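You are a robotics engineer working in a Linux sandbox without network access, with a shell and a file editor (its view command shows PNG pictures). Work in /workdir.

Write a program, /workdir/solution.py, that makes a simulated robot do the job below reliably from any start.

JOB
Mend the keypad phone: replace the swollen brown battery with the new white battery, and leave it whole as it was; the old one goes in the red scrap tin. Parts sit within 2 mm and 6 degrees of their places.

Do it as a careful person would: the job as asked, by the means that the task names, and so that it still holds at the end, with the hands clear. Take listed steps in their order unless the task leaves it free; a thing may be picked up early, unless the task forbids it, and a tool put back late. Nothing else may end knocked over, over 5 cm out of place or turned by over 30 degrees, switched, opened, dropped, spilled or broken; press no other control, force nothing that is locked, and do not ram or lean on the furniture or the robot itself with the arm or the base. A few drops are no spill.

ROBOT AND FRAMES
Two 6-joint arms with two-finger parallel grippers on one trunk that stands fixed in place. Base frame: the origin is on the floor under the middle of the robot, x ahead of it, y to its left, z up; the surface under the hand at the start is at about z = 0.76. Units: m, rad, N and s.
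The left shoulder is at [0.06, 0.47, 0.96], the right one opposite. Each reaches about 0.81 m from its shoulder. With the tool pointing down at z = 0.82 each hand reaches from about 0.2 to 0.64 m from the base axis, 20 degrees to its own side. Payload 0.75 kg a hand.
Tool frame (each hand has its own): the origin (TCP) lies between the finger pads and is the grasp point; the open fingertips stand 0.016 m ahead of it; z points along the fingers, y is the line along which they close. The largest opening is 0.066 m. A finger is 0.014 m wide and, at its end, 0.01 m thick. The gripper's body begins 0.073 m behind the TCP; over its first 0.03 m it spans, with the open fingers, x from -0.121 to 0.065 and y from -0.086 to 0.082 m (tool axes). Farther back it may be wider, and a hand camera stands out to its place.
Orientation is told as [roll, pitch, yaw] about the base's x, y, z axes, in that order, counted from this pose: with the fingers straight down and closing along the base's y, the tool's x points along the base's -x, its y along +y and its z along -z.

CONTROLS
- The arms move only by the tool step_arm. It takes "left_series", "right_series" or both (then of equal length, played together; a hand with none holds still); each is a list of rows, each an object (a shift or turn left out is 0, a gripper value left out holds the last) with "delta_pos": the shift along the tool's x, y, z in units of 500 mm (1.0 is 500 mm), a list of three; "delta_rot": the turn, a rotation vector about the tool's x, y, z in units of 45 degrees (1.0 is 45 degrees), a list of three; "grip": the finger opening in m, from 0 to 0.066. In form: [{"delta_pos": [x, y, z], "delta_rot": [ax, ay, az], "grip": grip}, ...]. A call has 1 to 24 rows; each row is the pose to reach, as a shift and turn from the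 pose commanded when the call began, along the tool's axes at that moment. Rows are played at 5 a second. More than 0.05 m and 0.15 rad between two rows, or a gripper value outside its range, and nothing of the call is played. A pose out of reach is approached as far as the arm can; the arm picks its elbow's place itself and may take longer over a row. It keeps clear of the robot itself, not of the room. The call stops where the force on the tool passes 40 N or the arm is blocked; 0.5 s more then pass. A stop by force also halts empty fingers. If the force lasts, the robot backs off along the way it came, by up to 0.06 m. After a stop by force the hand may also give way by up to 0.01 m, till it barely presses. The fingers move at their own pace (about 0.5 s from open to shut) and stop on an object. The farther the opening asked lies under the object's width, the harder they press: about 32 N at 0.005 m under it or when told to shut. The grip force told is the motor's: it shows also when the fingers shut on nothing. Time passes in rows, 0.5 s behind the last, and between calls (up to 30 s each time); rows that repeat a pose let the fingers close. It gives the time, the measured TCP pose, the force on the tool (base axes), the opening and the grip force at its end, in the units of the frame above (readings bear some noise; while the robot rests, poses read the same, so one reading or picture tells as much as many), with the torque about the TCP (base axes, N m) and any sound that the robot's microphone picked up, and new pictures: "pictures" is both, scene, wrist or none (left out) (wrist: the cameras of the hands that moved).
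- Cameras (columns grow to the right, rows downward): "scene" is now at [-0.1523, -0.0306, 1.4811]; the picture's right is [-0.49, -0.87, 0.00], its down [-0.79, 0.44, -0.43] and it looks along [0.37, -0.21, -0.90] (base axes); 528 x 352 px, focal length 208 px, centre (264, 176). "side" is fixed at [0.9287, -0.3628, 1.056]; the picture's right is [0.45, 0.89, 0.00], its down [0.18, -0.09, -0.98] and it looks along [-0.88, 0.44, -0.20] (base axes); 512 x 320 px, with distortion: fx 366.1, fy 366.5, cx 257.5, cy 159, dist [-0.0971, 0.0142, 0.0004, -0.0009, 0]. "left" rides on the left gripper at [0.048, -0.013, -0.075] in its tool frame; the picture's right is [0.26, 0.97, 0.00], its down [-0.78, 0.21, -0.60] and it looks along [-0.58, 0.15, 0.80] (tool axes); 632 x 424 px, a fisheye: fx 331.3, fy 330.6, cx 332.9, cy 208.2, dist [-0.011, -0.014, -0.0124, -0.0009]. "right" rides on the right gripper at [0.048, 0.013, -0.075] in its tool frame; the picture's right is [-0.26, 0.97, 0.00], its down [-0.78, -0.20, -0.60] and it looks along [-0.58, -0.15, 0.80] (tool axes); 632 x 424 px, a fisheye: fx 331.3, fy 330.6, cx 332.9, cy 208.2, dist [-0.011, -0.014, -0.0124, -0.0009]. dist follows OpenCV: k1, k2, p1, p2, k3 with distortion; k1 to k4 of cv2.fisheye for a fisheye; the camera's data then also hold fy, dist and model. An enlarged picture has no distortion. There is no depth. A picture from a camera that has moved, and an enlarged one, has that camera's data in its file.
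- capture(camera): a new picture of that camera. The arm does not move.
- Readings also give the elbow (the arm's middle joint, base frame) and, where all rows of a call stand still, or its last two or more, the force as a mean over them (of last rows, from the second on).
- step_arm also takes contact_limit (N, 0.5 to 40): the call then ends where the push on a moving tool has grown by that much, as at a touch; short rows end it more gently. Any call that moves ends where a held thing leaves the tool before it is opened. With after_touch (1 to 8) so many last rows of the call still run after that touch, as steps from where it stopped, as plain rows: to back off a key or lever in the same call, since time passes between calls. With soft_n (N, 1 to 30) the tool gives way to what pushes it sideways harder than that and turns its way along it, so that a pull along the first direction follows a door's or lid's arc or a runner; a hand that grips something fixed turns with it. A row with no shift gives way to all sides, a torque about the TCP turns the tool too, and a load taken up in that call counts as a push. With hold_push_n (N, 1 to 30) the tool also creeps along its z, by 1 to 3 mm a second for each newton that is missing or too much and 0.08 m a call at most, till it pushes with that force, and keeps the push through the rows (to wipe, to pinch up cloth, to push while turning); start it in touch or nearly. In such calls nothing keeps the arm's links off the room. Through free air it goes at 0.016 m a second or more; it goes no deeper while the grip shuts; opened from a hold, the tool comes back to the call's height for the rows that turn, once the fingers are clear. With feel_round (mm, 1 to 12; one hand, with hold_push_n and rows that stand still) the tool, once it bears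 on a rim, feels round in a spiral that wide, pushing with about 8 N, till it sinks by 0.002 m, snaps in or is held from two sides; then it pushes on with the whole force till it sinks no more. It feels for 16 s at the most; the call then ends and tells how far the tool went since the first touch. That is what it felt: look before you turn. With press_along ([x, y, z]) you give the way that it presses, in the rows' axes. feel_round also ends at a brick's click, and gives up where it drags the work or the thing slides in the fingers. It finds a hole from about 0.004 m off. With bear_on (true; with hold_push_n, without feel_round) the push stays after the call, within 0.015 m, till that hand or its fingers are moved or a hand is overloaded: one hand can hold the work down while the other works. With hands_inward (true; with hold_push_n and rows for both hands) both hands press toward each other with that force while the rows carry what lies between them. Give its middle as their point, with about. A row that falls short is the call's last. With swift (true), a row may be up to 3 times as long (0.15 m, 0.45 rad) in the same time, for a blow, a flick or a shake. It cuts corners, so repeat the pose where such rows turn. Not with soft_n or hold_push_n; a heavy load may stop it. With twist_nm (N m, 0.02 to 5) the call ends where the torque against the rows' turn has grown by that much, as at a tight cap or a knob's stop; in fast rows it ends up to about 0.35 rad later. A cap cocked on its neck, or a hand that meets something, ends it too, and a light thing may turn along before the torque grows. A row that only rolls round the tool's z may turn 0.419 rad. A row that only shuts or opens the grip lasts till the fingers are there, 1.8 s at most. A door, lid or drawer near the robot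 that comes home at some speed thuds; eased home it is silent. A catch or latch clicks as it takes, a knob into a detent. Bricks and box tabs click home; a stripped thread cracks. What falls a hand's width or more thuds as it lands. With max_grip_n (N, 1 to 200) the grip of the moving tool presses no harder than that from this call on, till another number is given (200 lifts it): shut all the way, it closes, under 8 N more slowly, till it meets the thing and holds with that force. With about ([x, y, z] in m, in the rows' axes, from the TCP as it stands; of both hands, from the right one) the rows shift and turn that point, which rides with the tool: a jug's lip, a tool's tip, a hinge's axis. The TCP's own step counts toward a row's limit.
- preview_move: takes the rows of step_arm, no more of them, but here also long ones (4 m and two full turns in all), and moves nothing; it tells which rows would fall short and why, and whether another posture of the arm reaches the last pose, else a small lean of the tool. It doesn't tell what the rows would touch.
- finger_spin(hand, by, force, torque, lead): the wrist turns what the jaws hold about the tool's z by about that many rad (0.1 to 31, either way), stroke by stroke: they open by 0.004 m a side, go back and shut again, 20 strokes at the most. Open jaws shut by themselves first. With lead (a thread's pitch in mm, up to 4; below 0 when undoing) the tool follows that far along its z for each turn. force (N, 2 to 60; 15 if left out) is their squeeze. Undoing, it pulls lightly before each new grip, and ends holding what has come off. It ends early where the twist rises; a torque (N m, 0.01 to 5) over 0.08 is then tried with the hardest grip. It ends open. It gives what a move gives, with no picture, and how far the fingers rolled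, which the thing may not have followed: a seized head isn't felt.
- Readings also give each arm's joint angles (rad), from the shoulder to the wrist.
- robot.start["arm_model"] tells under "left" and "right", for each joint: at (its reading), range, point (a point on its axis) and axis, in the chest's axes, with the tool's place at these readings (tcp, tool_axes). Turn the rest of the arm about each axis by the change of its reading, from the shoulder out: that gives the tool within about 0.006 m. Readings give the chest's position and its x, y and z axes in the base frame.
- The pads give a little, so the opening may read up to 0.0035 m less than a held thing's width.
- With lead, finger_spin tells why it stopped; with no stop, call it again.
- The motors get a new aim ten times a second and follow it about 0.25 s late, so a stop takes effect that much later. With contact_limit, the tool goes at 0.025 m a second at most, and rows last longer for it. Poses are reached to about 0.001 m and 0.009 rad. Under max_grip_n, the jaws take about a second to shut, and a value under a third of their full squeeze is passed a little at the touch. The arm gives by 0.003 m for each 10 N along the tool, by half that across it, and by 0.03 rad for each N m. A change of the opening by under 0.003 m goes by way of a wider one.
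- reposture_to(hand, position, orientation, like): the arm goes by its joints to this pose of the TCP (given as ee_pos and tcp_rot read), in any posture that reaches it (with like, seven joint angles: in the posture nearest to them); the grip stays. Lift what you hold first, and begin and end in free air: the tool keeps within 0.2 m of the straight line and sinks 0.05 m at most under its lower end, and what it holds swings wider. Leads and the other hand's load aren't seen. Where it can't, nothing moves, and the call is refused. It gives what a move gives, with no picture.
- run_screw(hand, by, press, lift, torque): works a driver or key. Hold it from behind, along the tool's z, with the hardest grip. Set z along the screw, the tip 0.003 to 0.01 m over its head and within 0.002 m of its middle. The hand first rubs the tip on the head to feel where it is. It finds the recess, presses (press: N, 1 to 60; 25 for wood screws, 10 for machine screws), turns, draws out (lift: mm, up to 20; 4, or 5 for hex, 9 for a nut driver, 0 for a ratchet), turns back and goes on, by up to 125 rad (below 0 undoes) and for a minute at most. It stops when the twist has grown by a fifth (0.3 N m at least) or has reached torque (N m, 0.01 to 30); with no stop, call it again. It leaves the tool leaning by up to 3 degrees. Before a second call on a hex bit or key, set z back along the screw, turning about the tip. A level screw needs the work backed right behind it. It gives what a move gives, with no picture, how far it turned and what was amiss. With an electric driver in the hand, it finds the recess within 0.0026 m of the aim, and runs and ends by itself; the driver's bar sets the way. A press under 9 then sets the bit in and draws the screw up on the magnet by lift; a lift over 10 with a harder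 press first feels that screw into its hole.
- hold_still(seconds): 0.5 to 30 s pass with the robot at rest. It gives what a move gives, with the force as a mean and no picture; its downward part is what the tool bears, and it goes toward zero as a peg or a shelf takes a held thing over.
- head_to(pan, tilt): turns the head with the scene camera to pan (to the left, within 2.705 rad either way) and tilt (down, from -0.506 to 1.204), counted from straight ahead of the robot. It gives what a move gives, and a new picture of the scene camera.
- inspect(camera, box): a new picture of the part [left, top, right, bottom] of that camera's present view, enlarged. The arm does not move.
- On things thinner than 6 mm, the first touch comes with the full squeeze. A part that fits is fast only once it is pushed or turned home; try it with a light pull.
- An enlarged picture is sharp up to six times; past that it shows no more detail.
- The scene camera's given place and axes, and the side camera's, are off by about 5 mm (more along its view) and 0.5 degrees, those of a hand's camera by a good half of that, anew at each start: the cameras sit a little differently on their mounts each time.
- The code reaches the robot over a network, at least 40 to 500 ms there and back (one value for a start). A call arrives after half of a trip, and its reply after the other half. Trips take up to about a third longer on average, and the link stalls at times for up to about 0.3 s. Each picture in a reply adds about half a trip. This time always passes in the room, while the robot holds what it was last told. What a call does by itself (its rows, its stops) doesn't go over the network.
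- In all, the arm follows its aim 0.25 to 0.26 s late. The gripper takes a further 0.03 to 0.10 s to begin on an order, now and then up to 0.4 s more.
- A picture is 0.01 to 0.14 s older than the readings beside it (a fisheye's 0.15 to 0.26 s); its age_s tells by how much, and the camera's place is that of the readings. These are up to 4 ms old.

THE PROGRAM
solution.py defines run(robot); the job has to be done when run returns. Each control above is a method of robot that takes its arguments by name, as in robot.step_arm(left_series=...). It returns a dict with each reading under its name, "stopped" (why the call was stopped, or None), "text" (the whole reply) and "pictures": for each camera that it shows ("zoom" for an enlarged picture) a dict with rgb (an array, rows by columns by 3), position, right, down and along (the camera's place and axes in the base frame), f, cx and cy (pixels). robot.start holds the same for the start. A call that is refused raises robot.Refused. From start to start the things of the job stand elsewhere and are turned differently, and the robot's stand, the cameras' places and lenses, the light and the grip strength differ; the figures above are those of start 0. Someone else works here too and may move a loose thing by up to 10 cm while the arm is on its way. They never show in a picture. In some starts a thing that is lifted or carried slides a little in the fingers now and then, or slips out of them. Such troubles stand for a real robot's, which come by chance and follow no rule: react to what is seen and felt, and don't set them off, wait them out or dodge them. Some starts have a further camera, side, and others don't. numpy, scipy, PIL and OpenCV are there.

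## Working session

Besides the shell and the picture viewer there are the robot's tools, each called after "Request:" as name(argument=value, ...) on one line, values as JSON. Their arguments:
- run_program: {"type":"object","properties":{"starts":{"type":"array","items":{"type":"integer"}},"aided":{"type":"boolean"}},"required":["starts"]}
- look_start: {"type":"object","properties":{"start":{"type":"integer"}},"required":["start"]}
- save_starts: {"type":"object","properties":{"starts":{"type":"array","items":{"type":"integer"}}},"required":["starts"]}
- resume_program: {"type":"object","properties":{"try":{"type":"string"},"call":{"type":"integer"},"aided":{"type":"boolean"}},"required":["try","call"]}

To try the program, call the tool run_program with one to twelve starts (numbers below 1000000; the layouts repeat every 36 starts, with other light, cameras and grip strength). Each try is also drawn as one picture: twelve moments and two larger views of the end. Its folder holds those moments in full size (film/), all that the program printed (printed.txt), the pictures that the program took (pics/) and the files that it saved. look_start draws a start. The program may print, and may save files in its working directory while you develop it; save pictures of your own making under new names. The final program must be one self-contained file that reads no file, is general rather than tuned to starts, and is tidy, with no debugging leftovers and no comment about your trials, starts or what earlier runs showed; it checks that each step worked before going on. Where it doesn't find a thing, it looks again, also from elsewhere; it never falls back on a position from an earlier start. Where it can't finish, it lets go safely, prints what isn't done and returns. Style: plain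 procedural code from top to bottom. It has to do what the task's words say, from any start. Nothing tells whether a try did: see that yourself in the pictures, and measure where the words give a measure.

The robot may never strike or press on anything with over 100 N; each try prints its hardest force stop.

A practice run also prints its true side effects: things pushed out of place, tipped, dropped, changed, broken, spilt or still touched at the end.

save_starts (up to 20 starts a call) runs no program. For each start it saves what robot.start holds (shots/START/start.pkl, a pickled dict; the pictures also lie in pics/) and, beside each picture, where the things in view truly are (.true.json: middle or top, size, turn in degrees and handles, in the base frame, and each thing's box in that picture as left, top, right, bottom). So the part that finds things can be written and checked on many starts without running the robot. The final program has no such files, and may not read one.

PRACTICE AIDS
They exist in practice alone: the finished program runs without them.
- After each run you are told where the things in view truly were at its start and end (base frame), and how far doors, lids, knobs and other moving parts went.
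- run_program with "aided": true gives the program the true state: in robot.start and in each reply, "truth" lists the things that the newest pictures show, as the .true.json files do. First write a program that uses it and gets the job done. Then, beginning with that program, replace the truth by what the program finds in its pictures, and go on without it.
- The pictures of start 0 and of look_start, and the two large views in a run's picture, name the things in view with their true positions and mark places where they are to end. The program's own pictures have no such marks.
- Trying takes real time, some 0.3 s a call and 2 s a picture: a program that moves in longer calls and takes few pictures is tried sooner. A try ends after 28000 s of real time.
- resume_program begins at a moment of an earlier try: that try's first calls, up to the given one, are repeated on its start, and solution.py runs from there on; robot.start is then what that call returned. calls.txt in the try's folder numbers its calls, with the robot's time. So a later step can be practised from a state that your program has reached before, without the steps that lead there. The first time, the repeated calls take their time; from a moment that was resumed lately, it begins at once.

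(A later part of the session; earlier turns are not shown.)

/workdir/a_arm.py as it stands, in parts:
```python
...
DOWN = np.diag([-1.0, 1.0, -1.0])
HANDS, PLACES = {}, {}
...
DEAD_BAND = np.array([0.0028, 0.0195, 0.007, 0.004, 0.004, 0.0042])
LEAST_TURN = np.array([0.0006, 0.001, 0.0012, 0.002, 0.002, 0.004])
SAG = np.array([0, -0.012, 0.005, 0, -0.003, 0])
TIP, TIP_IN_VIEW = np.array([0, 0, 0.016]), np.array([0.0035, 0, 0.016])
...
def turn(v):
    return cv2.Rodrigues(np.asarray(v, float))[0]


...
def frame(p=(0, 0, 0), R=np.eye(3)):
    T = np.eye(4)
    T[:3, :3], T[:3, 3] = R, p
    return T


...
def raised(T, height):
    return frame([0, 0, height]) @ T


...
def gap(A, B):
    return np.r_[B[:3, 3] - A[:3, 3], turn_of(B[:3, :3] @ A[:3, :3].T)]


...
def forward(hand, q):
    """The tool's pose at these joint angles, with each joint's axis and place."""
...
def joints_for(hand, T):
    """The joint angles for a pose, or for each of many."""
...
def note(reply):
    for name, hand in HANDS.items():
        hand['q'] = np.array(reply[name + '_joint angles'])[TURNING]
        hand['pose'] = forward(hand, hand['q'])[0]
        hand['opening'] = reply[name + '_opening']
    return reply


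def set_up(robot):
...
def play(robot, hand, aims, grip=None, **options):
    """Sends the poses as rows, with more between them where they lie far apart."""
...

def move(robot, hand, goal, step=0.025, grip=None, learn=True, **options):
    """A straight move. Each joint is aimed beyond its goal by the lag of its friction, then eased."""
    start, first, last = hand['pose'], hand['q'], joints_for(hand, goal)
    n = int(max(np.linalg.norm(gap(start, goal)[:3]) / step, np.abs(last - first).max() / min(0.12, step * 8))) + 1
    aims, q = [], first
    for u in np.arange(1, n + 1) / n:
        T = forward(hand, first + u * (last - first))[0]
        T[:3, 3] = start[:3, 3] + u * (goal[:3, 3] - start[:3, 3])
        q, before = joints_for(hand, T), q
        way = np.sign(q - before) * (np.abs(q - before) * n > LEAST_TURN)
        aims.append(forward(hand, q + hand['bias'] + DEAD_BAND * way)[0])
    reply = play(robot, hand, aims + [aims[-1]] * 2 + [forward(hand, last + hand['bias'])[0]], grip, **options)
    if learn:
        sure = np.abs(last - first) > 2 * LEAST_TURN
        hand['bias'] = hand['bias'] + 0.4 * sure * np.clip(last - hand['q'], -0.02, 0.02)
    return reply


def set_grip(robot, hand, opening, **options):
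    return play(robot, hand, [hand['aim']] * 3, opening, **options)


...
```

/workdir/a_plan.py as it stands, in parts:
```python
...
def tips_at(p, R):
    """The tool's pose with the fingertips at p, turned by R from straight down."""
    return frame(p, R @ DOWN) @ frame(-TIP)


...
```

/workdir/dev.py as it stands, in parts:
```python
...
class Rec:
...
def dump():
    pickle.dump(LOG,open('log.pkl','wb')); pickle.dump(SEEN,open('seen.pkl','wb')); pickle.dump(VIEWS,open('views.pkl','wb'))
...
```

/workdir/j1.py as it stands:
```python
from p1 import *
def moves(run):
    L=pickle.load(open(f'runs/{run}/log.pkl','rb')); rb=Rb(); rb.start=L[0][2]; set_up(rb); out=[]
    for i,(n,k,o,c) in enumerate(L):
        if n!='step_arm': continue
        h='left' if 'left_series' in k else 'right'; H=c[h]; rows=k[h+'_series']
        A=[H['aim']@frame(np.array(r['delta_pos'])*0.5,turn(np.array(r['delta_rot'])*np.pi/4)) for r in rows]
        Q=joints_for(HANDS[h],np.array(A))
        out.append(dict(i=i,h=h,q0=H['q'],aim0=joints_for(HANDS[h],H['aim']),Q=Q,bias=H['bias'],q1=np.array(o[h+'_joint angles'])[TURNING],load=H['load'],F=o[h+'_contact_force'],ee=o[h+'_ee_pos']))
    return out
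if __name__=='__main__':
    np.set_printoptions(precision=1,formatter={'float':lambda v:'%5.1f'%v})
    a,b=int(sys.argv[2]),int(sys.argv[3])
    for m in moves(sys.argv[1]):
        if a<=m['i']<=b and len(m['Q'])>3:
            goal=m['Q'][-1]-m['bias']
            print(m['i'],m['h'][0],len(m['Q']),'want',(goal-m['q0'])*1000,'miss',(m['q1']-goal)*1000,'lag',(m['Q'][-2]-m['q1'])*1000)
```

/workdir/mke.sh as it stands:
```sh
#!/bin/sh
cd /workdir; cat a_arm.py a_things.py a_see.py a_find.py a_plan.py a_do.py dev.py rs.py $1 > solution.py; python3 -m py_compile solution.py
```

```bash
cd /workdir; export OMP_NUM_THREADS=1; cat > j2.py <<'E'
from j1 import *
np.set_printoptions(precision=1,formatter={'float':lambda v:'%5.1f'%v})
M=moves(sys.argv[1])
for h in('left','right'):
  for m in M:
    if m['h']==h and len(m['Q'])>3:
        goal=m['Q'][-1]-m['bias']; want=goal-m['q0']
        if (np.abs(want)>0.012).all():
            res=m['q1']-(m['Q'][-2]-DEAD_BAND*np.sign(want))+SAG
            e=gap(forward(HANDS[h],m['q1']-res)[0],forward(HANDS[h],m['q1'])[0])
            print(m['i'],h[0],''.join('+' if w>0 else '-' for w in want),'res',res*1000,'tool',e*1000,'z %.2f'%m['ee'][2])
E
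python3 j2.py 029_start18; python3 j2.py 028_start18
```

```text
7 l ++-+-+ res [  0.8  -0.5  -2.0  -1.7  -7.7   2.5] tool [  1.4  -1.3   0.5  -2.8  -7.3   5.1] z 0.84
80 l ++-+-- res [  0.2  -7.9  -4.0   6.5   7.7  -2.7] tool [  0.2  -1.6   4.7  -7.0  -0.3   0.1] z 0.83
82 l -+++-- res [  0.3  -5.7  -1.8   3.1   7.5   1.2] tool [ -0.3  -0.9   3.1  -3.4   2.2   1.0] z 0.80
96 l ++--++ res [ -2.3   0.9 -10.4  -4.3  14.8  -1.4] tool [  2.1   0.9   2.5   6.9  -2.2   1.7] z 0.83
121 l --++-- res [  1.9 -39.9   8.4   8.0   7.7   2.3] tool [  0.1  -2.7  17.9 -18.0 -17.2   3.6] z 0.82
130 l --+-++ res [ -6.0 -19.5  -0.5  10.1   2.0  -7.5] tool [ -0.8  -0.0   5.3 -16.1 -12.4   1.3] z 0.98
133 l ++-+-- res [ -1.6  -6.6  -3.6   4.7   4.1   0.4] tool [  1.2  -0.7   4.3  -6.7  -3.2   3.8] z 0.83
145 l ++--++ res [ -2.6   4.8 -17.6  -2.0  18.7  -4.8] tool [  2.3  -0.0   2.4   7.1  -0.3  -0.0] z 0.83
147 l -+++-+ res [ -1.6  -1.2  -2.4  -5.0   8.9   0.5] tool [  1.3   1.5   1.4   6.8  -2.3   1.0] z 0.81
166 l --++-- res [ -1.4  -9.3  -5.3   7.7   9.6  -8.1] tool [  0.9  -1.5   5.0  -8.0  -1.4  -2.6] z 0.83
177 l --+-++ res [ -6.1 -14.7  10.1  10.1   5.4  -7.6] tool [ -4.0   1.5   1.0  -8.4   4.6   1.2] z 0.98
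180 l ++-+-- res [  0.5  -8.9  -6.8   6.9  11.4  -0.0] tool [  0.6  -2.1   5.2  -7.7   0.1   2.8] z 0.83
183 l --+-++ res [ -8.1 -20.7   8.1  10.1   6.4 -10.6] tool [ -3.6   1.9   3.1 -11.2  -1.8   0.2] z 0.99
186 l ++-+-- res [ -2.7  -4.3  -6.9   5.5  14.2  -4.9] tool [  0.5  -0.2   3.5  -3.3   4.6  -0.5] z 0.83
206 l ++--++ res [ -3.1   1.5 -12.7  -0.5  15.3  -5.8] tool [  2.0   0.3   2.8   5.0   0.5  -0.5] z 0.83
210 l -+-++- res [ -5.8  -0.1 -11.5   1.6  13.0 -11.4] tool [  3.1   0.5   3.2   2.0   1.4  -3.6] z 0.81
244 l --+++- res [ -5.4 -18.1  -2.0   8.9   7.6  -5.8] tool [ -1.3   0.3   5.3 -12.9  -7.9   2.1] z 0.98
249 l ++---+ res [ -4.5  -7.6  -8.3   0.5  12.7  -7.8] tool [  2.5  -0.2   5.2  -1.6  -1.7  -1.2] z 0.83
265 l ++--+- res [ -1.8   5.5  -9.1  -4.5   9.8  -5.1] tool [  1.7   0.8  -0.3   8.1  -1.4  -3.7] z 0.83
268 l --+--+ res [  1.0 -39.5  -3.4   5.0  11.2  -2.6] tool [  3.1  -3.7  20.5 -20.9 -23.9   0.1] z 0.82
275 l --+++- res [ -3.8  -8.6 -10.5   8.7   7.1  -5.8] tool [  1.0  -1.2   5.3 -12.6  -7.5   0.5] z 0.98
278 l ++---+ res [ -1.4  -4.0 -12.3  13.3   4.3  -8.2] tool [  2.1  -3.4   4.9 -15.4  -2.3   0.3] z 0.82
298 l ++--+- res [ -2.9   1.4 -14.0  -4.4  15.6  -3.7] tool [  2.7   0.3   3.3   5.2  -3.1  -0.2] z 0.83
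302 l -+-++- res [ -3.3   3.8 -16.8  -2.3  16.5  -6.9] tool [  2.7  -0.1   2.8   5.3  -1.3  -1.4] z 0.81
304 l -+-++- res [ -3.8   0.4 -15.6   0.6  17.0 -10.2] tool [  2.5  -0.2   4.1   2.8   1.1  -3.7] z 0.80
306 l --++-- res [ -1.5   9.3 -13.5  -3.4  16.1   2.5] tool [  1.2   1.1  -1.3  12.0   1.9   4.0] z 0.80
339 l --+++- res [ -5.2 -15.2  -4.7  11.4   5.0 -12.0] tool [ -0.3  -0.7   5.4 -16.0  -9.3  -3.6] z 0.98
11 r ++---+ res [ -0.4  -0.3  -6.8  -6.7  10.5  -5.6] tool [  1.9   0.0   2.9  -6.1  -8.8   1.5] z 0.88
12 r -+---+ res [ -0.7  -3.7  -4.5  -4.0  11.3  -6.4] tool [  1.7  -0.5   3.7  -5.9  -7.5   0.4] z 0.83
31 r +-+++- res [ -3.9  -1.8  -1.2  -2.3   7.6 -10.1] tool [  2.5  -1.8   1.6  -9.4  -4.6   1.5] z 0.83
36 r -+-+-- res [ -2.1  -1.8  -1.1  -9.2   7.5  -4.7] tool [  2.5  -1.4   1.3  -8.5  -9.9   2.7] z 0.83
44 r --+++- res [  0.7 -18.9  10.6   6.1   6.9  -5.8] tool [ -4.9  -0.8   2.0   5.9   1.0   4.8] z 0.99
75 r --+-++ res [  0.9 -18.7  -4.7   2.4   3.8   3.3] tool [ -0.1   0.7   6.3  10.4 -16.9  -3.0] z 0.99
17 r +-+--+ res [ -1.9   0.1  -2.2  -6.3   9.1  -1.8] tool [  1.7  -1.8   0.7  -9.3  -3.9   0.1] z 0.82
33 r -+-++- res [ -3.4  -0.0  -9.1  -4.8   9.8   2.1] tool [  2.6  -1.0   2.4  -3.1  -2.7  -1.4] z 0.82
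35 r ++--++ res [ -1.4   2.7 -20.8  -9.6  17.4   1.1] tool [  3.2   0.2   4.0  -4.0  -7.2   4.1] z 0.81
41 r -+-++- res [ -1.7  19.0 -54.8  -2.1  31.3   4.4] tool [  3.3   1.2   4.4   2.9  -4.8   7.0] z 0.82
49 r +-+--- res [  0.8   0.3  -7.6 -12.5   8.3   3.6] tool [  1.3   0.1   1.5  -6.0  -6.6   5.6] z 0.82
57 r --++-- res [ -0.5  -1.1  -7.5 -18.9   7.6  14.8] tool [  1.6   0.0   1.7  -5.4  -4.0   1.4] z 0.82
65 r ++--++ res [ -0.7  27.9 -63.8 -11.3  36.0  -5.3] tool [  2.5   0.3   2.7  -4.6  -8.4  -1.5] z 0.82
67 r +-+--+ res [ -0.3  20.3 -29.6 -11.6  18.7  -5.8] tool [  2.2  -0.8  -2.3 -13.6  -4.8   3.4] z 0.80
73 r --++-- res [ -1.5   2.8  -8.7  -9.3   6.9   2.9] tool [  1.9  -0.7   0.2  -5.2  -3.8   3.7] z 0.81
81 r +-+--+ res [  3.0  -5.8   0.2  -7.1   4.9  -1.0] tool [ -0.5   0.5   2.7  -2.2  -7.2   7.0] z 0.82
```

```bash
cd /workdir; python3 - <<'E'
s=open('a_arm.py').read()
a=s.index('def move'); b=s.index('def set_grip')
s=s[:a]+'''def move(robot, hand, goals, step=0.025, grip=None, learn=False):
    """Straight moves to a goal or through several. Each joint is aimed ahead by the lag of its friction, and eased at the end."""
    aims, start, q = [], hand['pose'], hand['q']
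    for goal in np.reshape(goals, (-1, 4, 4)):
        first, last = q, joints_for(hand, goal)
        n = int(max(np.linalg.norm(gap(start, goal)[:3]) / step, np.abs(last - first).max() / min(0.12, step * 8))) + 1
        for u in np.arange(1, n + 1) / n:
            T = forward(hand, first + u * (last - first))[0]
            T[:3, 3] = start[:3, 3] + u * (goal[:3, 3] - start[:3, 3])
            q, before = joints_for(hand, T), q
            aims.append(forward(hand, q + hand['bias'] + DEAD_BAND * np.clip((q - before) * n / LEAST_TURN, -1, 1))[0])
        aims.append(aims[-1])
        start = goal
    reply = play(robot, hand, aims + [aims[-1], forward(hand, q + hand['bias'])[0]], grip)
    if learn:
        hand['bias'] = hand['bias'] + 0.3 * (np.abs(q - first) > LEAST_TURN) * np.clip(q - hand['q'], -0.015, 0.015)
    return reply


'''+s[b:]
s=s.replace("LEAST_TURN = np.array([0.0006, 0.001, 0.0012, 0.002, 0.002, 0.004])","LEAST_TURN = np.array([0.0015, 0.002, 0.003, 0.004, 0.004, 0.006])")
open('a_arm.py','w').write(s)
E
cat > e24.py <<'E'
def run(robot):
    robot=Rec(robot); set_up(robot); rng=np.random.default_rng(0); D=[]
    for h in HANDS.values():
        home=frame([0.30,0.36*h['side'],0.98],DOWN)
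        r=note(robot.reposture_to(hand=h['name'],position=home[:3,3].tolist(),orientation=[0,0,0],like=np.insert(joints_for(h,home),2,0).tolist())); h['aim']=home
        print(h['name'],gap(home,h['pose'])*1000,r['clock'])
    for h in HANDS.values():
        for p,pitch,yaw in (([0.33,0,0.85],0,0),([0.42,0.04*h['side'],0.85],-0.3,0.3),([0.35,0.15*h['side'],0.85],-0.6,-0.4)):
            G=tips_at(p,turn([0,0,yaw])@turn([0,pitch,0])); h['bias']=SAG
            move(robot,h,raised(G,0.04),0.04)
            for mode,hop in (('hop6',0.006),('hop12',0.012),('flat',0)):
                E=[]
                for k in range(9):
                    goal=frame(rng.normal(size=3)*0.0008)@G
                    move(robot,h,[raised(goal,hop),goal] if hop else goal,0.004,learn=True)
                    E.append(gap(goal@frame(TIP),h['pose']@frame(TIP))*1000)
                E=np.array(E); print(h['name'],p,mode,'first',E[0,:3].round(1),'mean',E[2:,:3].mean(0).round(1),'sd',E[2:].std(0).round(1),'bias',(h['bias']*1000).round(0))
        move(robot,h,frame([0.30,0.36*h['side'],0.98],DOWN),0.04)
    dump()
E
./mke.sh e24.py
```

```text
(no output)
```

Request:
run_program(starts=[18], aided=true)

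```text
start 18: the program ran to its end; ended at 469 s after 172 calls; force stops 0; side effects: none; picture: runs/030_start18/film.png
truly, at the start (base frame, m): black keypad phone middle [0.339, -0.015, 0.768], turned -86.0 degrees; new white battery middle [0.425, 0.17, 0.765], turned -162.0 degrees; teal battery cover middle [0.32, -0.016, 0.772], turned -86.0 degrees; tin top [0.372, -0.133, 0.764], turned -94.0 degrees; red scrap tin middle [0.372, -0.133, 0.774], turned -94.0 degrees; battery rest middle [0.429, 0.103, 0.766], turned -113.0 degrees; power bank button middle [0.614, -0.095, 0.779], slid to -0.0 (shut 0.0, open 0.002); charging board middle [0.55, 0.04, 0.763], turned -86.0 degrees; cordless soldering iron middle [0.693, -0.165, 0.786], turned 0.0 degrees; soldering iron rest middle [0.674, -0.165, 0.774], turned 0.0 degrees; red opened phone middle [0.535, 0.37, 0.764], turned -90.0 degrees; wireless power bank middle [0.695, -0.07, 0.769], turned -90.0 degrees; hot plate dial middle [0.685, 0.222, 0.788], turned to -50.0 degrees (shut -50.0, open 50.0)
truly, at the end (base frame, m): black keypad phone middle [0.339, -0.015, 0.768], turned -86.0 degrees; new white battery middle [0.425, 0.17, 0.765], turned -162.0 degrees; teal battery cover middle [0.32, -0.016, 0.772], turned -86.0 degrees; tin top [0.372, -0.133, 0.764], turned -94.0 degrees; red opened phone middle [0.535, 0.37, 0.764], turned -90.0 degrees; red scrap tin middle [0.372, -0.133, 0.774], turned -94.0 degrees; battery rest middle [0.429, 0.103, 0.766], turned -113.0 degrees; hot plate power button middle [0.693, 0.348, 0.791], slid to -0.0 (shut 0.0, open 0.002); gold back cover middle [0.68, 0.455, 0.763], turned -4.0 degrees
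truly, parts that move: power bank button slides from 0 (shut) to 2 (open) mm: -0 at the start, -0 to -0 on the way, -0 at the end; hot plate dial turns from -50 (shut) to 50 (open) degrees: -50 at the start, -50 to -50 on the way, -50 at the end; hot plate power button slides from 0 (shut) to 2 (open) mm: -0 at the start, -0 to -0 on the way, -0 at the end; charger lid turns from 0 (shut) to 105 (open) degrees: -0 at the start, -0 to -0 on the way, -0 at the end
st [ -2.8   3.1 -11. ] mean [-1.2  0.4 -2.7] sd [0.4 0.8 2.2 4.  2.3 0.9] bias [  0. -27.  -6.   0.  -1.   0.]
left [0.33, 0, 0.85] hop12 first [-0.2 -0.7  0.1] mean [-0.6 -0.3  0.2] sd [0.5 0.5 0.6 1.5 1.5 0.7] bias [  0. -26.  -5.   0.  -2.   0.]
left [0.33, 0, 0.85] flat first [-0.1 -0.1  0. ] mean [-0.5 -0.  -0.7] sd [0.6 0.8 1.8 3.3 1.8 1.2] bias [ -0. -27.  -8.   0.  -2.   1.]
left [0.42, 0.04, 0.85] hop6 first [ -3.5   4.2 -12.8] mean [-1.   0.3 -1.9] sd [0.8 0.8 2.9 4.8 3.1 3. ] bias [  0. -26.  -5.   0.  -2.   0.]
left [0.42, 0.04, 0.85] hop12 first [-0.6  0.2 -0.3] mean [-0.9 -0.3 -0.6] sd [0.3 0.6 1.  2.  1.2 3.9] bias [  0. -25.  -8.   0.  -0.   0.]
left [0.42, 0.04, 0.85] flat first [-0.8 -1.7  1. ] mean [-0.4 -0.6 -0.3] sd [0.4 0.8 1.8 3.2 2.5 1.6] bias [ -0. -29.  -7.  -1.  -1.  -0.]
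left [0.35, 0.15, 0.85] hop6 first [-4.1  3.4 -7. ] mean [-1.4  0.2 -1.7] sd [0.6 1.  1.1 2.6 2.4 2.8] bias [  0. -21.  -7.   0.   0.  -2.]
left [0.35, 0.15, 0.85] hop12 first [-0.8 -1.6 -0.2] mean [-0.6 -0.2 -0. ] sd [0.6 0.5 0.7 2.8 2.3 2.7] bias [  0. -20.  -7.  -1.  -1.  -2.]
left [0.35, 0.15, 0.85] flat first [-0.7 -1.7 -0.1] mean [ 0.2 -0.3  0.9] sd [0.9 0.6 1.3 2.5 3.8 1.7] bias [ -1. -18.  -7.  -6.   1.   1.]
right [0.33, 0, 0.85] hop6 first [ -3.5  -4.7 -11.7] mean [-1.3 -0.8 -2.7] sd [0.3 1.1 1.8 3.5 1.8 1.4] bias [  0. -25. -12.   0.   1.   0.]
right [0.33, 0, 0.85] hop12 first [0.8 0.2 1.3] mean [-0.2  0.4  0.1] sd [0.4 0.3 0.7 1.8 1.  1.9] bias [  0. -24.  -9.   0.   2.   0.]
right [0.33, 0, 0.85] flat first [ 0.2 -0.1 -3.2] mean [-0.3  0.1 -0.4] sd [0.6 0.7 1.2 2.9 1.4 1.2] bias [ -0. -28.  -9.   0.   1.   0.]
right [0.42, -0.04, 0.85] hop6 first [ -3.2  -4.3 -10.9] mean [-1.1 -0.7 -2.5] sd [0.6 0.7 1.9 2.5 2.1 1.8] bias [  0. -24.  -8.   0.  -2.   0.]
right [0.42, -0.04, 0.85] hop12 first [0.4 0.8 1.2] mean [-0.3  0.3 -0.1] sd [0.4 0.6 1.1 2.5 1.5 1.9] bias [  0. -24.  -8.  -1.  -3.   1.]
right [0.42, -0.04, 0.85] flat first [ 1.3 -1.   1.7] mean [-0.1  0.3  0.1] sd [0.3 0.6 0.5 2.1 0.8 2.1] bias [ -0. -24.  -8.  -1.  -2.  -0.]
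right [0.35, -0.15, 0.85] hop6 first [-3.5 -4.  -6.8] mean [-1.1 -0.9 -1.6] sd [0.4 0.4 1.2 2.9 1.6 2. ] bias [  0. -19.  -9.  -4.   2.   1.]
right [0.35, -0.15, 0.85] hop12 first [-0.2 -1.4 -0.2] mean [-0.1  0.2  0.1] sd [0.3 0.6 0.6 1.8 0.9 2.7] bias [  0. -19. -10.  -3.   1.  -1.]
right [0.35, -0.15, 0.85] flat first [ 0.7 -0.2  0.1] mean [-0.3  0.2 -0. ] sd [0.7 0.8 0.9 3.6 2.1 2.3] bias [ -0. -18.  -9.  -3.   3.  -1.]
```

```bash
cd /workdir; export OMP_NUM_THREADS=1; head -3 runs/030_start18/printed.txt; cat > j3.py <<'E'
from j1 import *
np.set_printoptions(precision=1,formatter={'float':lambda v:'%6.1f'%v})
M=[m for r in sys.argv[1:] for m in moves(r) if len(m['Q'])>3]
for j in range(6):
    X=[];Y=[]
    for m in M:
        Q=m['Q']; d=Q[-2,j]-Q[-1,j]
        if abs(abs(d)-DEAD_BAND[j])>1e-4 or len(Q)<9: continue
        T,ax,pt=forward(HANDS[m['h']],m['q1'])
        lever=lambda p: np.cross(ax[j],p-pt[j])[2]
        X.append([np.sign(d),1,lever(pt[2]) if j<2 else 0,lever(pt[3]) if j<3 else 0,lever(T[:3,3])]); Y.append((Q[-2,j]-m['q1'][j])*1000)
    X=np.array(X);Y=np.array(Y)
    for cols in ([0,1],[0,4],[0,1,4],[0,3],[0,2,3],[0,2,3,4],[0,1,2,3,4]):
        w=np.linalg.lstsq(X[:,cols],Y,rcond=None)[0]; print(j,len(Y),(X[:,0]>0).sum(),cols,w,'rms %.1f'%(X[:,cols]@w-Y).std()) if j in(1,2) or cols in([0,1],[0,1,4]) else 0
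E
python3 j3.py 030_start18
```

```text
left [-1.08 -1.31 -6.6  14.47 31.22 -2.  ] 2.0
right [ -0.64   0.73  -5.89 -10.6   23.09   5.  ] 3.9
left [0.33, 0, 0.85] hop6 first [ -2.8   3.1 -11. ] mean [-1.2  0.4 -2.7] sd [0.4 0.8 2.2 4.  2.3 0.9] bias [  0. -27.  -6.   0.  -1.   0.]
0 7 3 [0, 1] [   3.8   -1.1] rms 1.6
0 7 3 [0, 1, 4] [   3.8   -1.1    0.0] rms 1.6
1 100 95 [0, 1] [  13.9  -17.9] rms 4.2
1 100 95 [0, 4] [  16.7   41.2] rms 2.8
1 100 95 [0, 1, 4] [  16.8    3.0   47.3] rms 2.8
1 100 95 [0, 3] [  15.8   41.2] rms 3.2
1 100 95 [0, 2, 3] [  16.0    8.1   38.0] rms 3.2
1 100 95 [0, 2, 3, 4] [  18.6   65.1  -51.2   66.0] rms 2.6
1 100 95 [0, 1, 2, 3, 4] [  20.7  -18.4  168.6 -103.1   39.5] rms 2.2
2 100 96 [0, 1] [   7.0   -8.0] rms 3.2
2 100 96 [0, 4] [   6.6   25.9] rms 3.3
2 100 96 [0, 1, 4] [   7.0   -8.9   -3.0] rms 3.2
2 100 96 [0, 3] [   6.3   27.3] rms 3.2
2 100 96 [0, 2, 3] [   6.3    0.0   27.3] rms 3.2
2 100 96 [0, 2, 3, 4] [   6.5   -0.0   20.2    7.1] rms 3.2
2 100 96 [0, 1, 2, 3, 4] [   6.8   -6.9   -0.0   12.4   -7.9] rms 3.2
3 45 2 [0, 1] [   4.0   -1.8] rms 2.9
3 45 2 [0, 1, 4] [   2.4   -0.2   54.9] rms 2.6
4 99 5 [0, 1] [   3.6   -0.3] rms 2.6
4 99 5 [0, 1, 4] [   3.5   -0.4   24.1] rms 2.5
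5 56 53 [0, 1] [   2.9    0.5] rms 3.0
5 56 53 [0, 1, 4] [   2.9    0.5    0.0] rms 3.0
```

```bash
cd /workdir; awk '/close_phone call 246/,0' runs/029_start18/out.txt | grep seen | grep -n "WITH_NEW\|WHOLE\|other" | cut -c1-110 | head -40; awk '/fit_new_battery call 183/,/close_phone/' runs/029_start18/out.txt | grep seen | sed -n '8,20p;44,60p' | cut -c1-110
```

```text
9:   seen 130 call 266 WITH_NEW 0.316 d [ 4.06  3.14 -0.48 11.02  0.9  13.91]
20:   seen 141 call 299 WITH_NEW 0.963 d [ 0.35 -2.16  4.04  0.82 -4.21  2.94]
22:   seen 143 call 301 WITH_NEW 0.512 d [-0.1   0.53 -1.75 -0.25  1.21  0.01]
23:   seen 144 call 301 WITH_NEW 0.977 d [ 1.24  0.8  -0.81  0.83  2.6   0.56]
25:   seen 146 call 303 WITH_NEW 0.192 d [-0.17 -0.58 -1.16  0.13  0.01 -0.56]
26:   seen 147 call 303 WITH_NEW 0.967 d [ 0.96 -0.56 -0.71  0.97  2.43 -0.04]
28:   seen 149 call 305 WITH_NEW 0.961 d [ 0.16 -0.25 -1.01 -2.56  2.48 -0.6 ]
30:   seen 151 call 307 WITH_NEW 0.957 d [ 0.29 -0.2  -1.72 -0.14 -0.75 -0.09]
32:   seen 153 call 309 WITH_NEW 0.919 d [ 0.81 -0.19  1.7  -0.11  0.29  0.  ]
34:   seen 155 call 311 WITH_NEW 0.951 d [-1.55 -0.31  0.29  0.07  0.85 -0.04]
36:   seen 157 call 313 WITH_NEW 0.982 d [-0.02  0.27  0.66 -0.18  0.33 -0.11]
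38:   seen 159 call 315 WITH_NEW 0.951 d [ 0.49  0.68 -1.37  0.23 -0.54  0.16]
40:   seen 161 call 317 WITH_NEW 0.95 d [-0.09 -0.97  1.67 -0.26  0.23 -0.1 ]
42:   seen 163 call 319 WITH_NEW 0.955 d [ 0.35  0.39 -1.97  0.2  -1.14  0.03]
44:   seen 165 call 321 WITH_NEW 0.935 d [0.03 0.27 0.05 0.09 0.46 0.09]
46:   seen 167 call 323 WITH_NEW 0.951 d [ 0.19  0.27  0.53 -0.07  0.46 -0.05]
48:   seen 169 call 325 WITH_NEW 0.964 d [ 0.82  0.28 -1.39  0.19 -1.    0.45]
49:   seen 170 call 328 WHOLE 0.806 d [-1.66 -0.04  1.24  0.05  0.73 -0.02]
50:   seen 171 call 331 WHOLE 0.967 d [-0.15 -0.21  0.06 -0.53 -1.03 -0.19]
51:   seen 172 call 337 other 0.0 d [0. 0. 0. 0. 0. 0.]
   seen 84 call 201 NEW 1.0 d [ 0.21 -0.48 -0.13  0.02  0.04 -0.15]
   seen 85 call 205 NEW 1.0 d [ 0.27  0.09 -0.54  0.14  0.07 -0.05]
   seen 86 call 207 NEW 0.902 d [-0.06 -0.03  0.01  0.02  0.05 -0.03]
   seen 87 call 207 EMPTY 0.688 d [ 3.44 -0.99  1.74 -0.59 -0.13  2.75]
   seen 88 call 209 NEW 0.957 d [ 0.01 -0.    0.02 -0.    0.05  0.03]
   seen 89 call 209 EMPTY 0.76 d [ 1.89 -0.98 -1.57  0.12  2.79  0.1 ]
   seen 90 call 211 NEW 0.957 d [-0.01  0.01 -0.03  0.   -0.1  -0.02]
   seen 91 call 211 EMPTY 0.793 d [-0.17 -0.43  0.59  0.09  0.15 -0.04]
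   seen 92 call 213 NEW 0.924 d [ 0.02  0.01 -0.01  0.02  0.03  0.01]
   seen 93 call 213 EMPTY 0.738 d [-0.54  0.13 -0.13 -0.09  0.05 -0.04]
   seen 94 call 215 NEW 0.946 d [ 0.01 -0.01 -0.01 -0.    0.01 -0.  ]
   seen 95 call 215 EMPTY 0.881 d [-0.61  0.02  0.18 -0.11 -0.24 -0.01]
   seen 96 call 217 NEW 0.946 d [-0.01 -0.01  0.01 -0.01  0.   -0.  ]
   seen 120 call 242 PHONE 0.861 d [-0.61 -1.65  1.17 -0.28 -0.15 -0.16]
   seen 121 call 242 NEW 0.883 d [ 2.66 -0.33 -0.98 -0.02  2.97 -0.06]
```

```bash
cd /workdir && ls && wc -l a_*.py dev.py && cat a_arm.py
```

```text
__pycache__
a_arm.py
a_do.py
a_find.py
a_plan.py
a_see.py
a_things.py
ba.pkl
core.py
dev.py
e20.py
e21.py
e22.py
e23.py
e24.py
j1.py
j2.py
j3.py
ld.py
lg.py
mk.sh
mke.sh
mont.py
ms1.py
old
p1.py
p2.py
par.pkl
pics
plan1.py
rs.py
runs
shots
solution.py
start0
t1.py
t2.py
t3.py
t4.py
t5.py
t6.py
tab.py
vis.py
vm.py
  180 a_arm.py
  237 a_do.py
   94 a_find.py
  153 a_plan.py
  186 a_see.py
  129 a_things.py
   52 dev.py
 1031 total
import numpy as np
import cv2

TABLE = 0.76
DOWN = np.diag([-1.0, 1.0, -1.0])
HANDS, PLACES = {}, {}
HOVER, UNFIT = 0.045, 100
GRASPING = [(0.02, 0.004), (0.009, 0.002), (0, 0.001)]

# The arm: its turning joints, the link behind each, and how soft and sticky they are.
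TURNING = [0, 1, 3, 4, 5, 6]
LINKS = np.array([[0, 0, 0], [0.0596, 0, 0.3], [0, 0, 0.3], [0, 0, 0], [0, 0, 0], [0, 0, 0.1997]])
STIFFNESS = np.array([160.0, 200.0, 300.0, 100.0, 100.0, 16.0])
DEAD_BAND = np.array([0.0028, 0.0195, 0.007, 0.004, 0.004, 0.0042])
LEAST_TURN = np.array([0.0015, 0.002, 0.003, 0.004, 0.004, 0.006])
SAG = np.array([0, -0.012, 0.005, 0, -0.003, 0])
TIP, TIP_IN_VIEW = np.array([0, 0, 0.016]), np.array([0.0035, 0, 0.016])
WIDE = 0.066


class Setback(Exception):
    """An attempt went wrong, and its step has to begin anew."""


# ---------------------------------------------------------------- frames

def turn(v):
    return cv2.Rodrigues(np.asarray(v, float))[0]


def turn_of(R):
    v = np.array([R[2, 1] - R[1, 2], R[0, 2] - R[2, 0], R[1, 0] - R[0, 1]]) / 2
    s, c = np.linalg.norm(v), (np.trace(R) - 1) / 2
    return v * np.arctan2(s, c) / s if s > 1e-7 else cv2.Rodrigues(R)[0].ravel()


def frame(p=(0, 0, 0), R=np.eye(3)):
    T = np.eye(4)
    T[:3, :3], T[:3, 3] = R, p
    return T


def level(p, yaw):
    return frame(p, turn([0, 0, yaw]))


def heading(T):
    return np.arctan2(T[1, 0], T[0, 0])


def raised(T, height):
    return frame([0, 0, height]) @ T


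def inv(T):
    return frame(-T[:3, :3].T @ T[:3, 3], T[:3, :3].T)


def apply(T, P):
    return (T[..., :3, :3] @ np.swapaxes(P, -1, -2) + T[..., :3, 3:]).swapaxes(-1, -2)


def gap(A, B):
    return np.r_[B[:3, 3] - A[:3, 3], turn_of(B[:3, :3] @ A[:3, :3].T)]


def near(A, B, distance, angle):
    e = gap(A, B)
    return np.linalg.norm(e[:3]) < distance and np.linalg.norm(e[3:]) < angle


def between(A, B, u):
    e = gap(A, B) * u
    return frame(A[:3, 3] + e[:3], turn(e[3:]) @ A[:3, :3])


def camera_pose(pic):
    u, _, v = np.linalg.svd(np.array([pic['right'], pic['down'], pic['along']]).T)
    return frame(pic['position'], u @ v)


# ---------------------------------------------------------------- the arms

def forward(hand, q):
    """The tool's pose at these joint angles, with each joint's axis and place."""
    R, p, axes, points = np.eye(3), hand['shoulder'], [], []
    for axis, angle, link in zip(hand['axes'], q, LINKS):
        axes.append(R @ axis)
        points.append(p)
        R = R @ turn(axis * angle)
        p = p + R @ link
    return frame(p, R), np.array(axes), np.array(points)


def joints_for(hand, T):
    """The joint angles for a pose, or for each of many."""
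    upper, fore, kink = np.linalg.norm(LINKS[1]), LINKS[2, 2], np.arctan2(LINKS[1, 0], LINKS[1, 2])
    x, y, z = np.moveaxis(T[..., :3, 3] - T[..., :3, :3] @ LINKS[5] - hand['shoulder'], -1, 0)
    bend = np.arccos(np.clip((x * x + y * y + z * z - upper ** 2 - fore ** 2) / (2 * upper * fore), -1, 0.98))
    swing = np.arctan2(y, x)
    dip = np.arctan2(np.hypot(x, y), z) - np.arctan2(fore * np.sin(bend), upper + fore * np.cos(bend))
    a, b, c, d = np.cos(swing), np.sin(swing), np.cos(dip + bend), np.sin(dip + bend)
    M = np.moveaxis([[c * a, c * b, -d], [-b, a, 0 * a], [d * a, d * b, c]], (0, 1), (-2, -1)) @ T[..., :3, :3]
    s = hand['axes'][0, 2]
    return np.stack([s * swing, dip - kink, bend + kink, s * np.arctan2(M[..., 1, 2], M[..., 0, 2]),
                     np.arccos(np.clip(M[..., 2, 2], -1, 1)), s * np.arctan2(M[..., 2, 1], -M[..., 2, 0])], -1)


def note(reply):
    for name, hand in HANDS.items():
        hand['q'] = np.array(reply[name + '_joint angles'])[TURNING]
        hand['pose'] = forward(hand, hand['q'])[0]
        hand['opening'] = reply[name + '_opening']
    return reply


def set_up(robot):
    for name, side in (('left', 1), ('right', -1)):
        HANDS[name] = dict(name=name, side=side, bias=SAG, load=None, held=np.eye(4), sighted=False, limits=np.array(robot.start['arm_model'][name]['range'])[TURNING],
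                           shoulder=np.array(robot.start['chest position']) + [0.06, 0.47 * side, 0],
                           axes=np.array([[0, 0, -side], [0, 1, 0], [0, 1, 0], [0, 0, -side], [0, 1, 0], [0, 0, -side]], float))
    note(robot.start)
    for name, hand in HANDS.items():
        hand['aim'] = hand['pose']
        hand['eye'] = inv(hand['pose']) @ camera_pose(robot.start['pictures'][name])


def play(robot, hand, aims, grip=None, **options):
    """Sends the poses as rows, with more between them where they lie far apart."""
    path = [hand['aim']]
    for T in aims:
        start = path[-1]
        e = gap(start, T)
        n = int(max(np.linalg.norm(e[:3]) / 0.045, np.linalg.norm(e[3:]) / 0.14)) + 1
        path += [between(start, T, (k + 1) / n) for k in range(n)]
    for first in range(1, len(path), 24):
        rows = []
        for T in path[first:first + 24]:
            d = inv(hand['aim']) @ T
            rows.append({'delta_pos': (d[:3, 3] / 0.5).tolist(), 'delta_rot': (turn_of(d[:3, :3]) / (np.pi / 4)).tolist()})
            if grip is not None:
                rows[-1]['grip'] = float(grip)
        reply = note(robot.step_arm(**{hand['name'] + '_series': rows}, **options))
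        hand['aim'] = T
        if reply['stopped'] or 'as far as' in reply['text']:
            hand['aim'] = hand['pose']
            raise Setback(f"the {hand['name']} arm stopped short: {reply['stopped'] or 'out of reach'}")
    return reply


def move(robot, hand, goals, step=0.025, grip=None, learn=False):
    """Straight moves to a goal or through several. Each joint is aimed ahead by the lag of its friction, and eased at the end."""
    aims, start, q = [], hand['pose'], hand['q']
    for goal in np.reshape(goals, (-1, 4, 4)):
        first, last = q, joints_for(hand, goal)
        n = int(max(np.linalg.norm(gap(start, goal)[:3]) / step, np.abs(last - first).max() / min(0.12, step * 8))) + 1
        for u in np.arange(1, n + 1) / n:
            T = forward(hand, first + u * (last - first))[0]
            T[:3, 3] = start[:3, 3] + u * (goal[:3, 3] - start[:3, 3])
            q, before = joints_for(hand, T), q
            aims.append(forward(hand, q + hand['bias'] + DEAD_BAND * np.clip((q - before) * n / LEAST_TURN, -1, 1))[0])
        aims.append(aims[-1])
        start = goal
    reply = play(robot, hand, aims + [aims[-1], forward(hand, q + hand['bias'])[0]], grip)
    if learn:
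        hand['bias'] = hand['bias'] + 0.3 * (np.abs(q - first) > LEAST_TURN) * np.clip(q - hand['q'], -0.015, 0.015)
    return reply


def set_grip(robot, hand, opening, **options):
    return play(robot, hand, [hand['aim']] * 3, opening, **options)


def press(robot, hand, pose, force, rows=4):
    """Leans the aim so far beyond the pose that the fingertips press with this force."""
    q = joints_for(hand, pose)
    _, axes, points = forward(hand, q)
    give = np.cross(axes, apply(pose, TIP[None]) - points) @ force / STIFFNESS
    aim = forward(hand, q + hand['bias'] + give + np.clip(give, -DEAD_BAND, DEAD_BAND))[0]
    return play(robot, hand, [between(hand['aim'], aim, (k + 1) / rows) for k in range(rows)])
```

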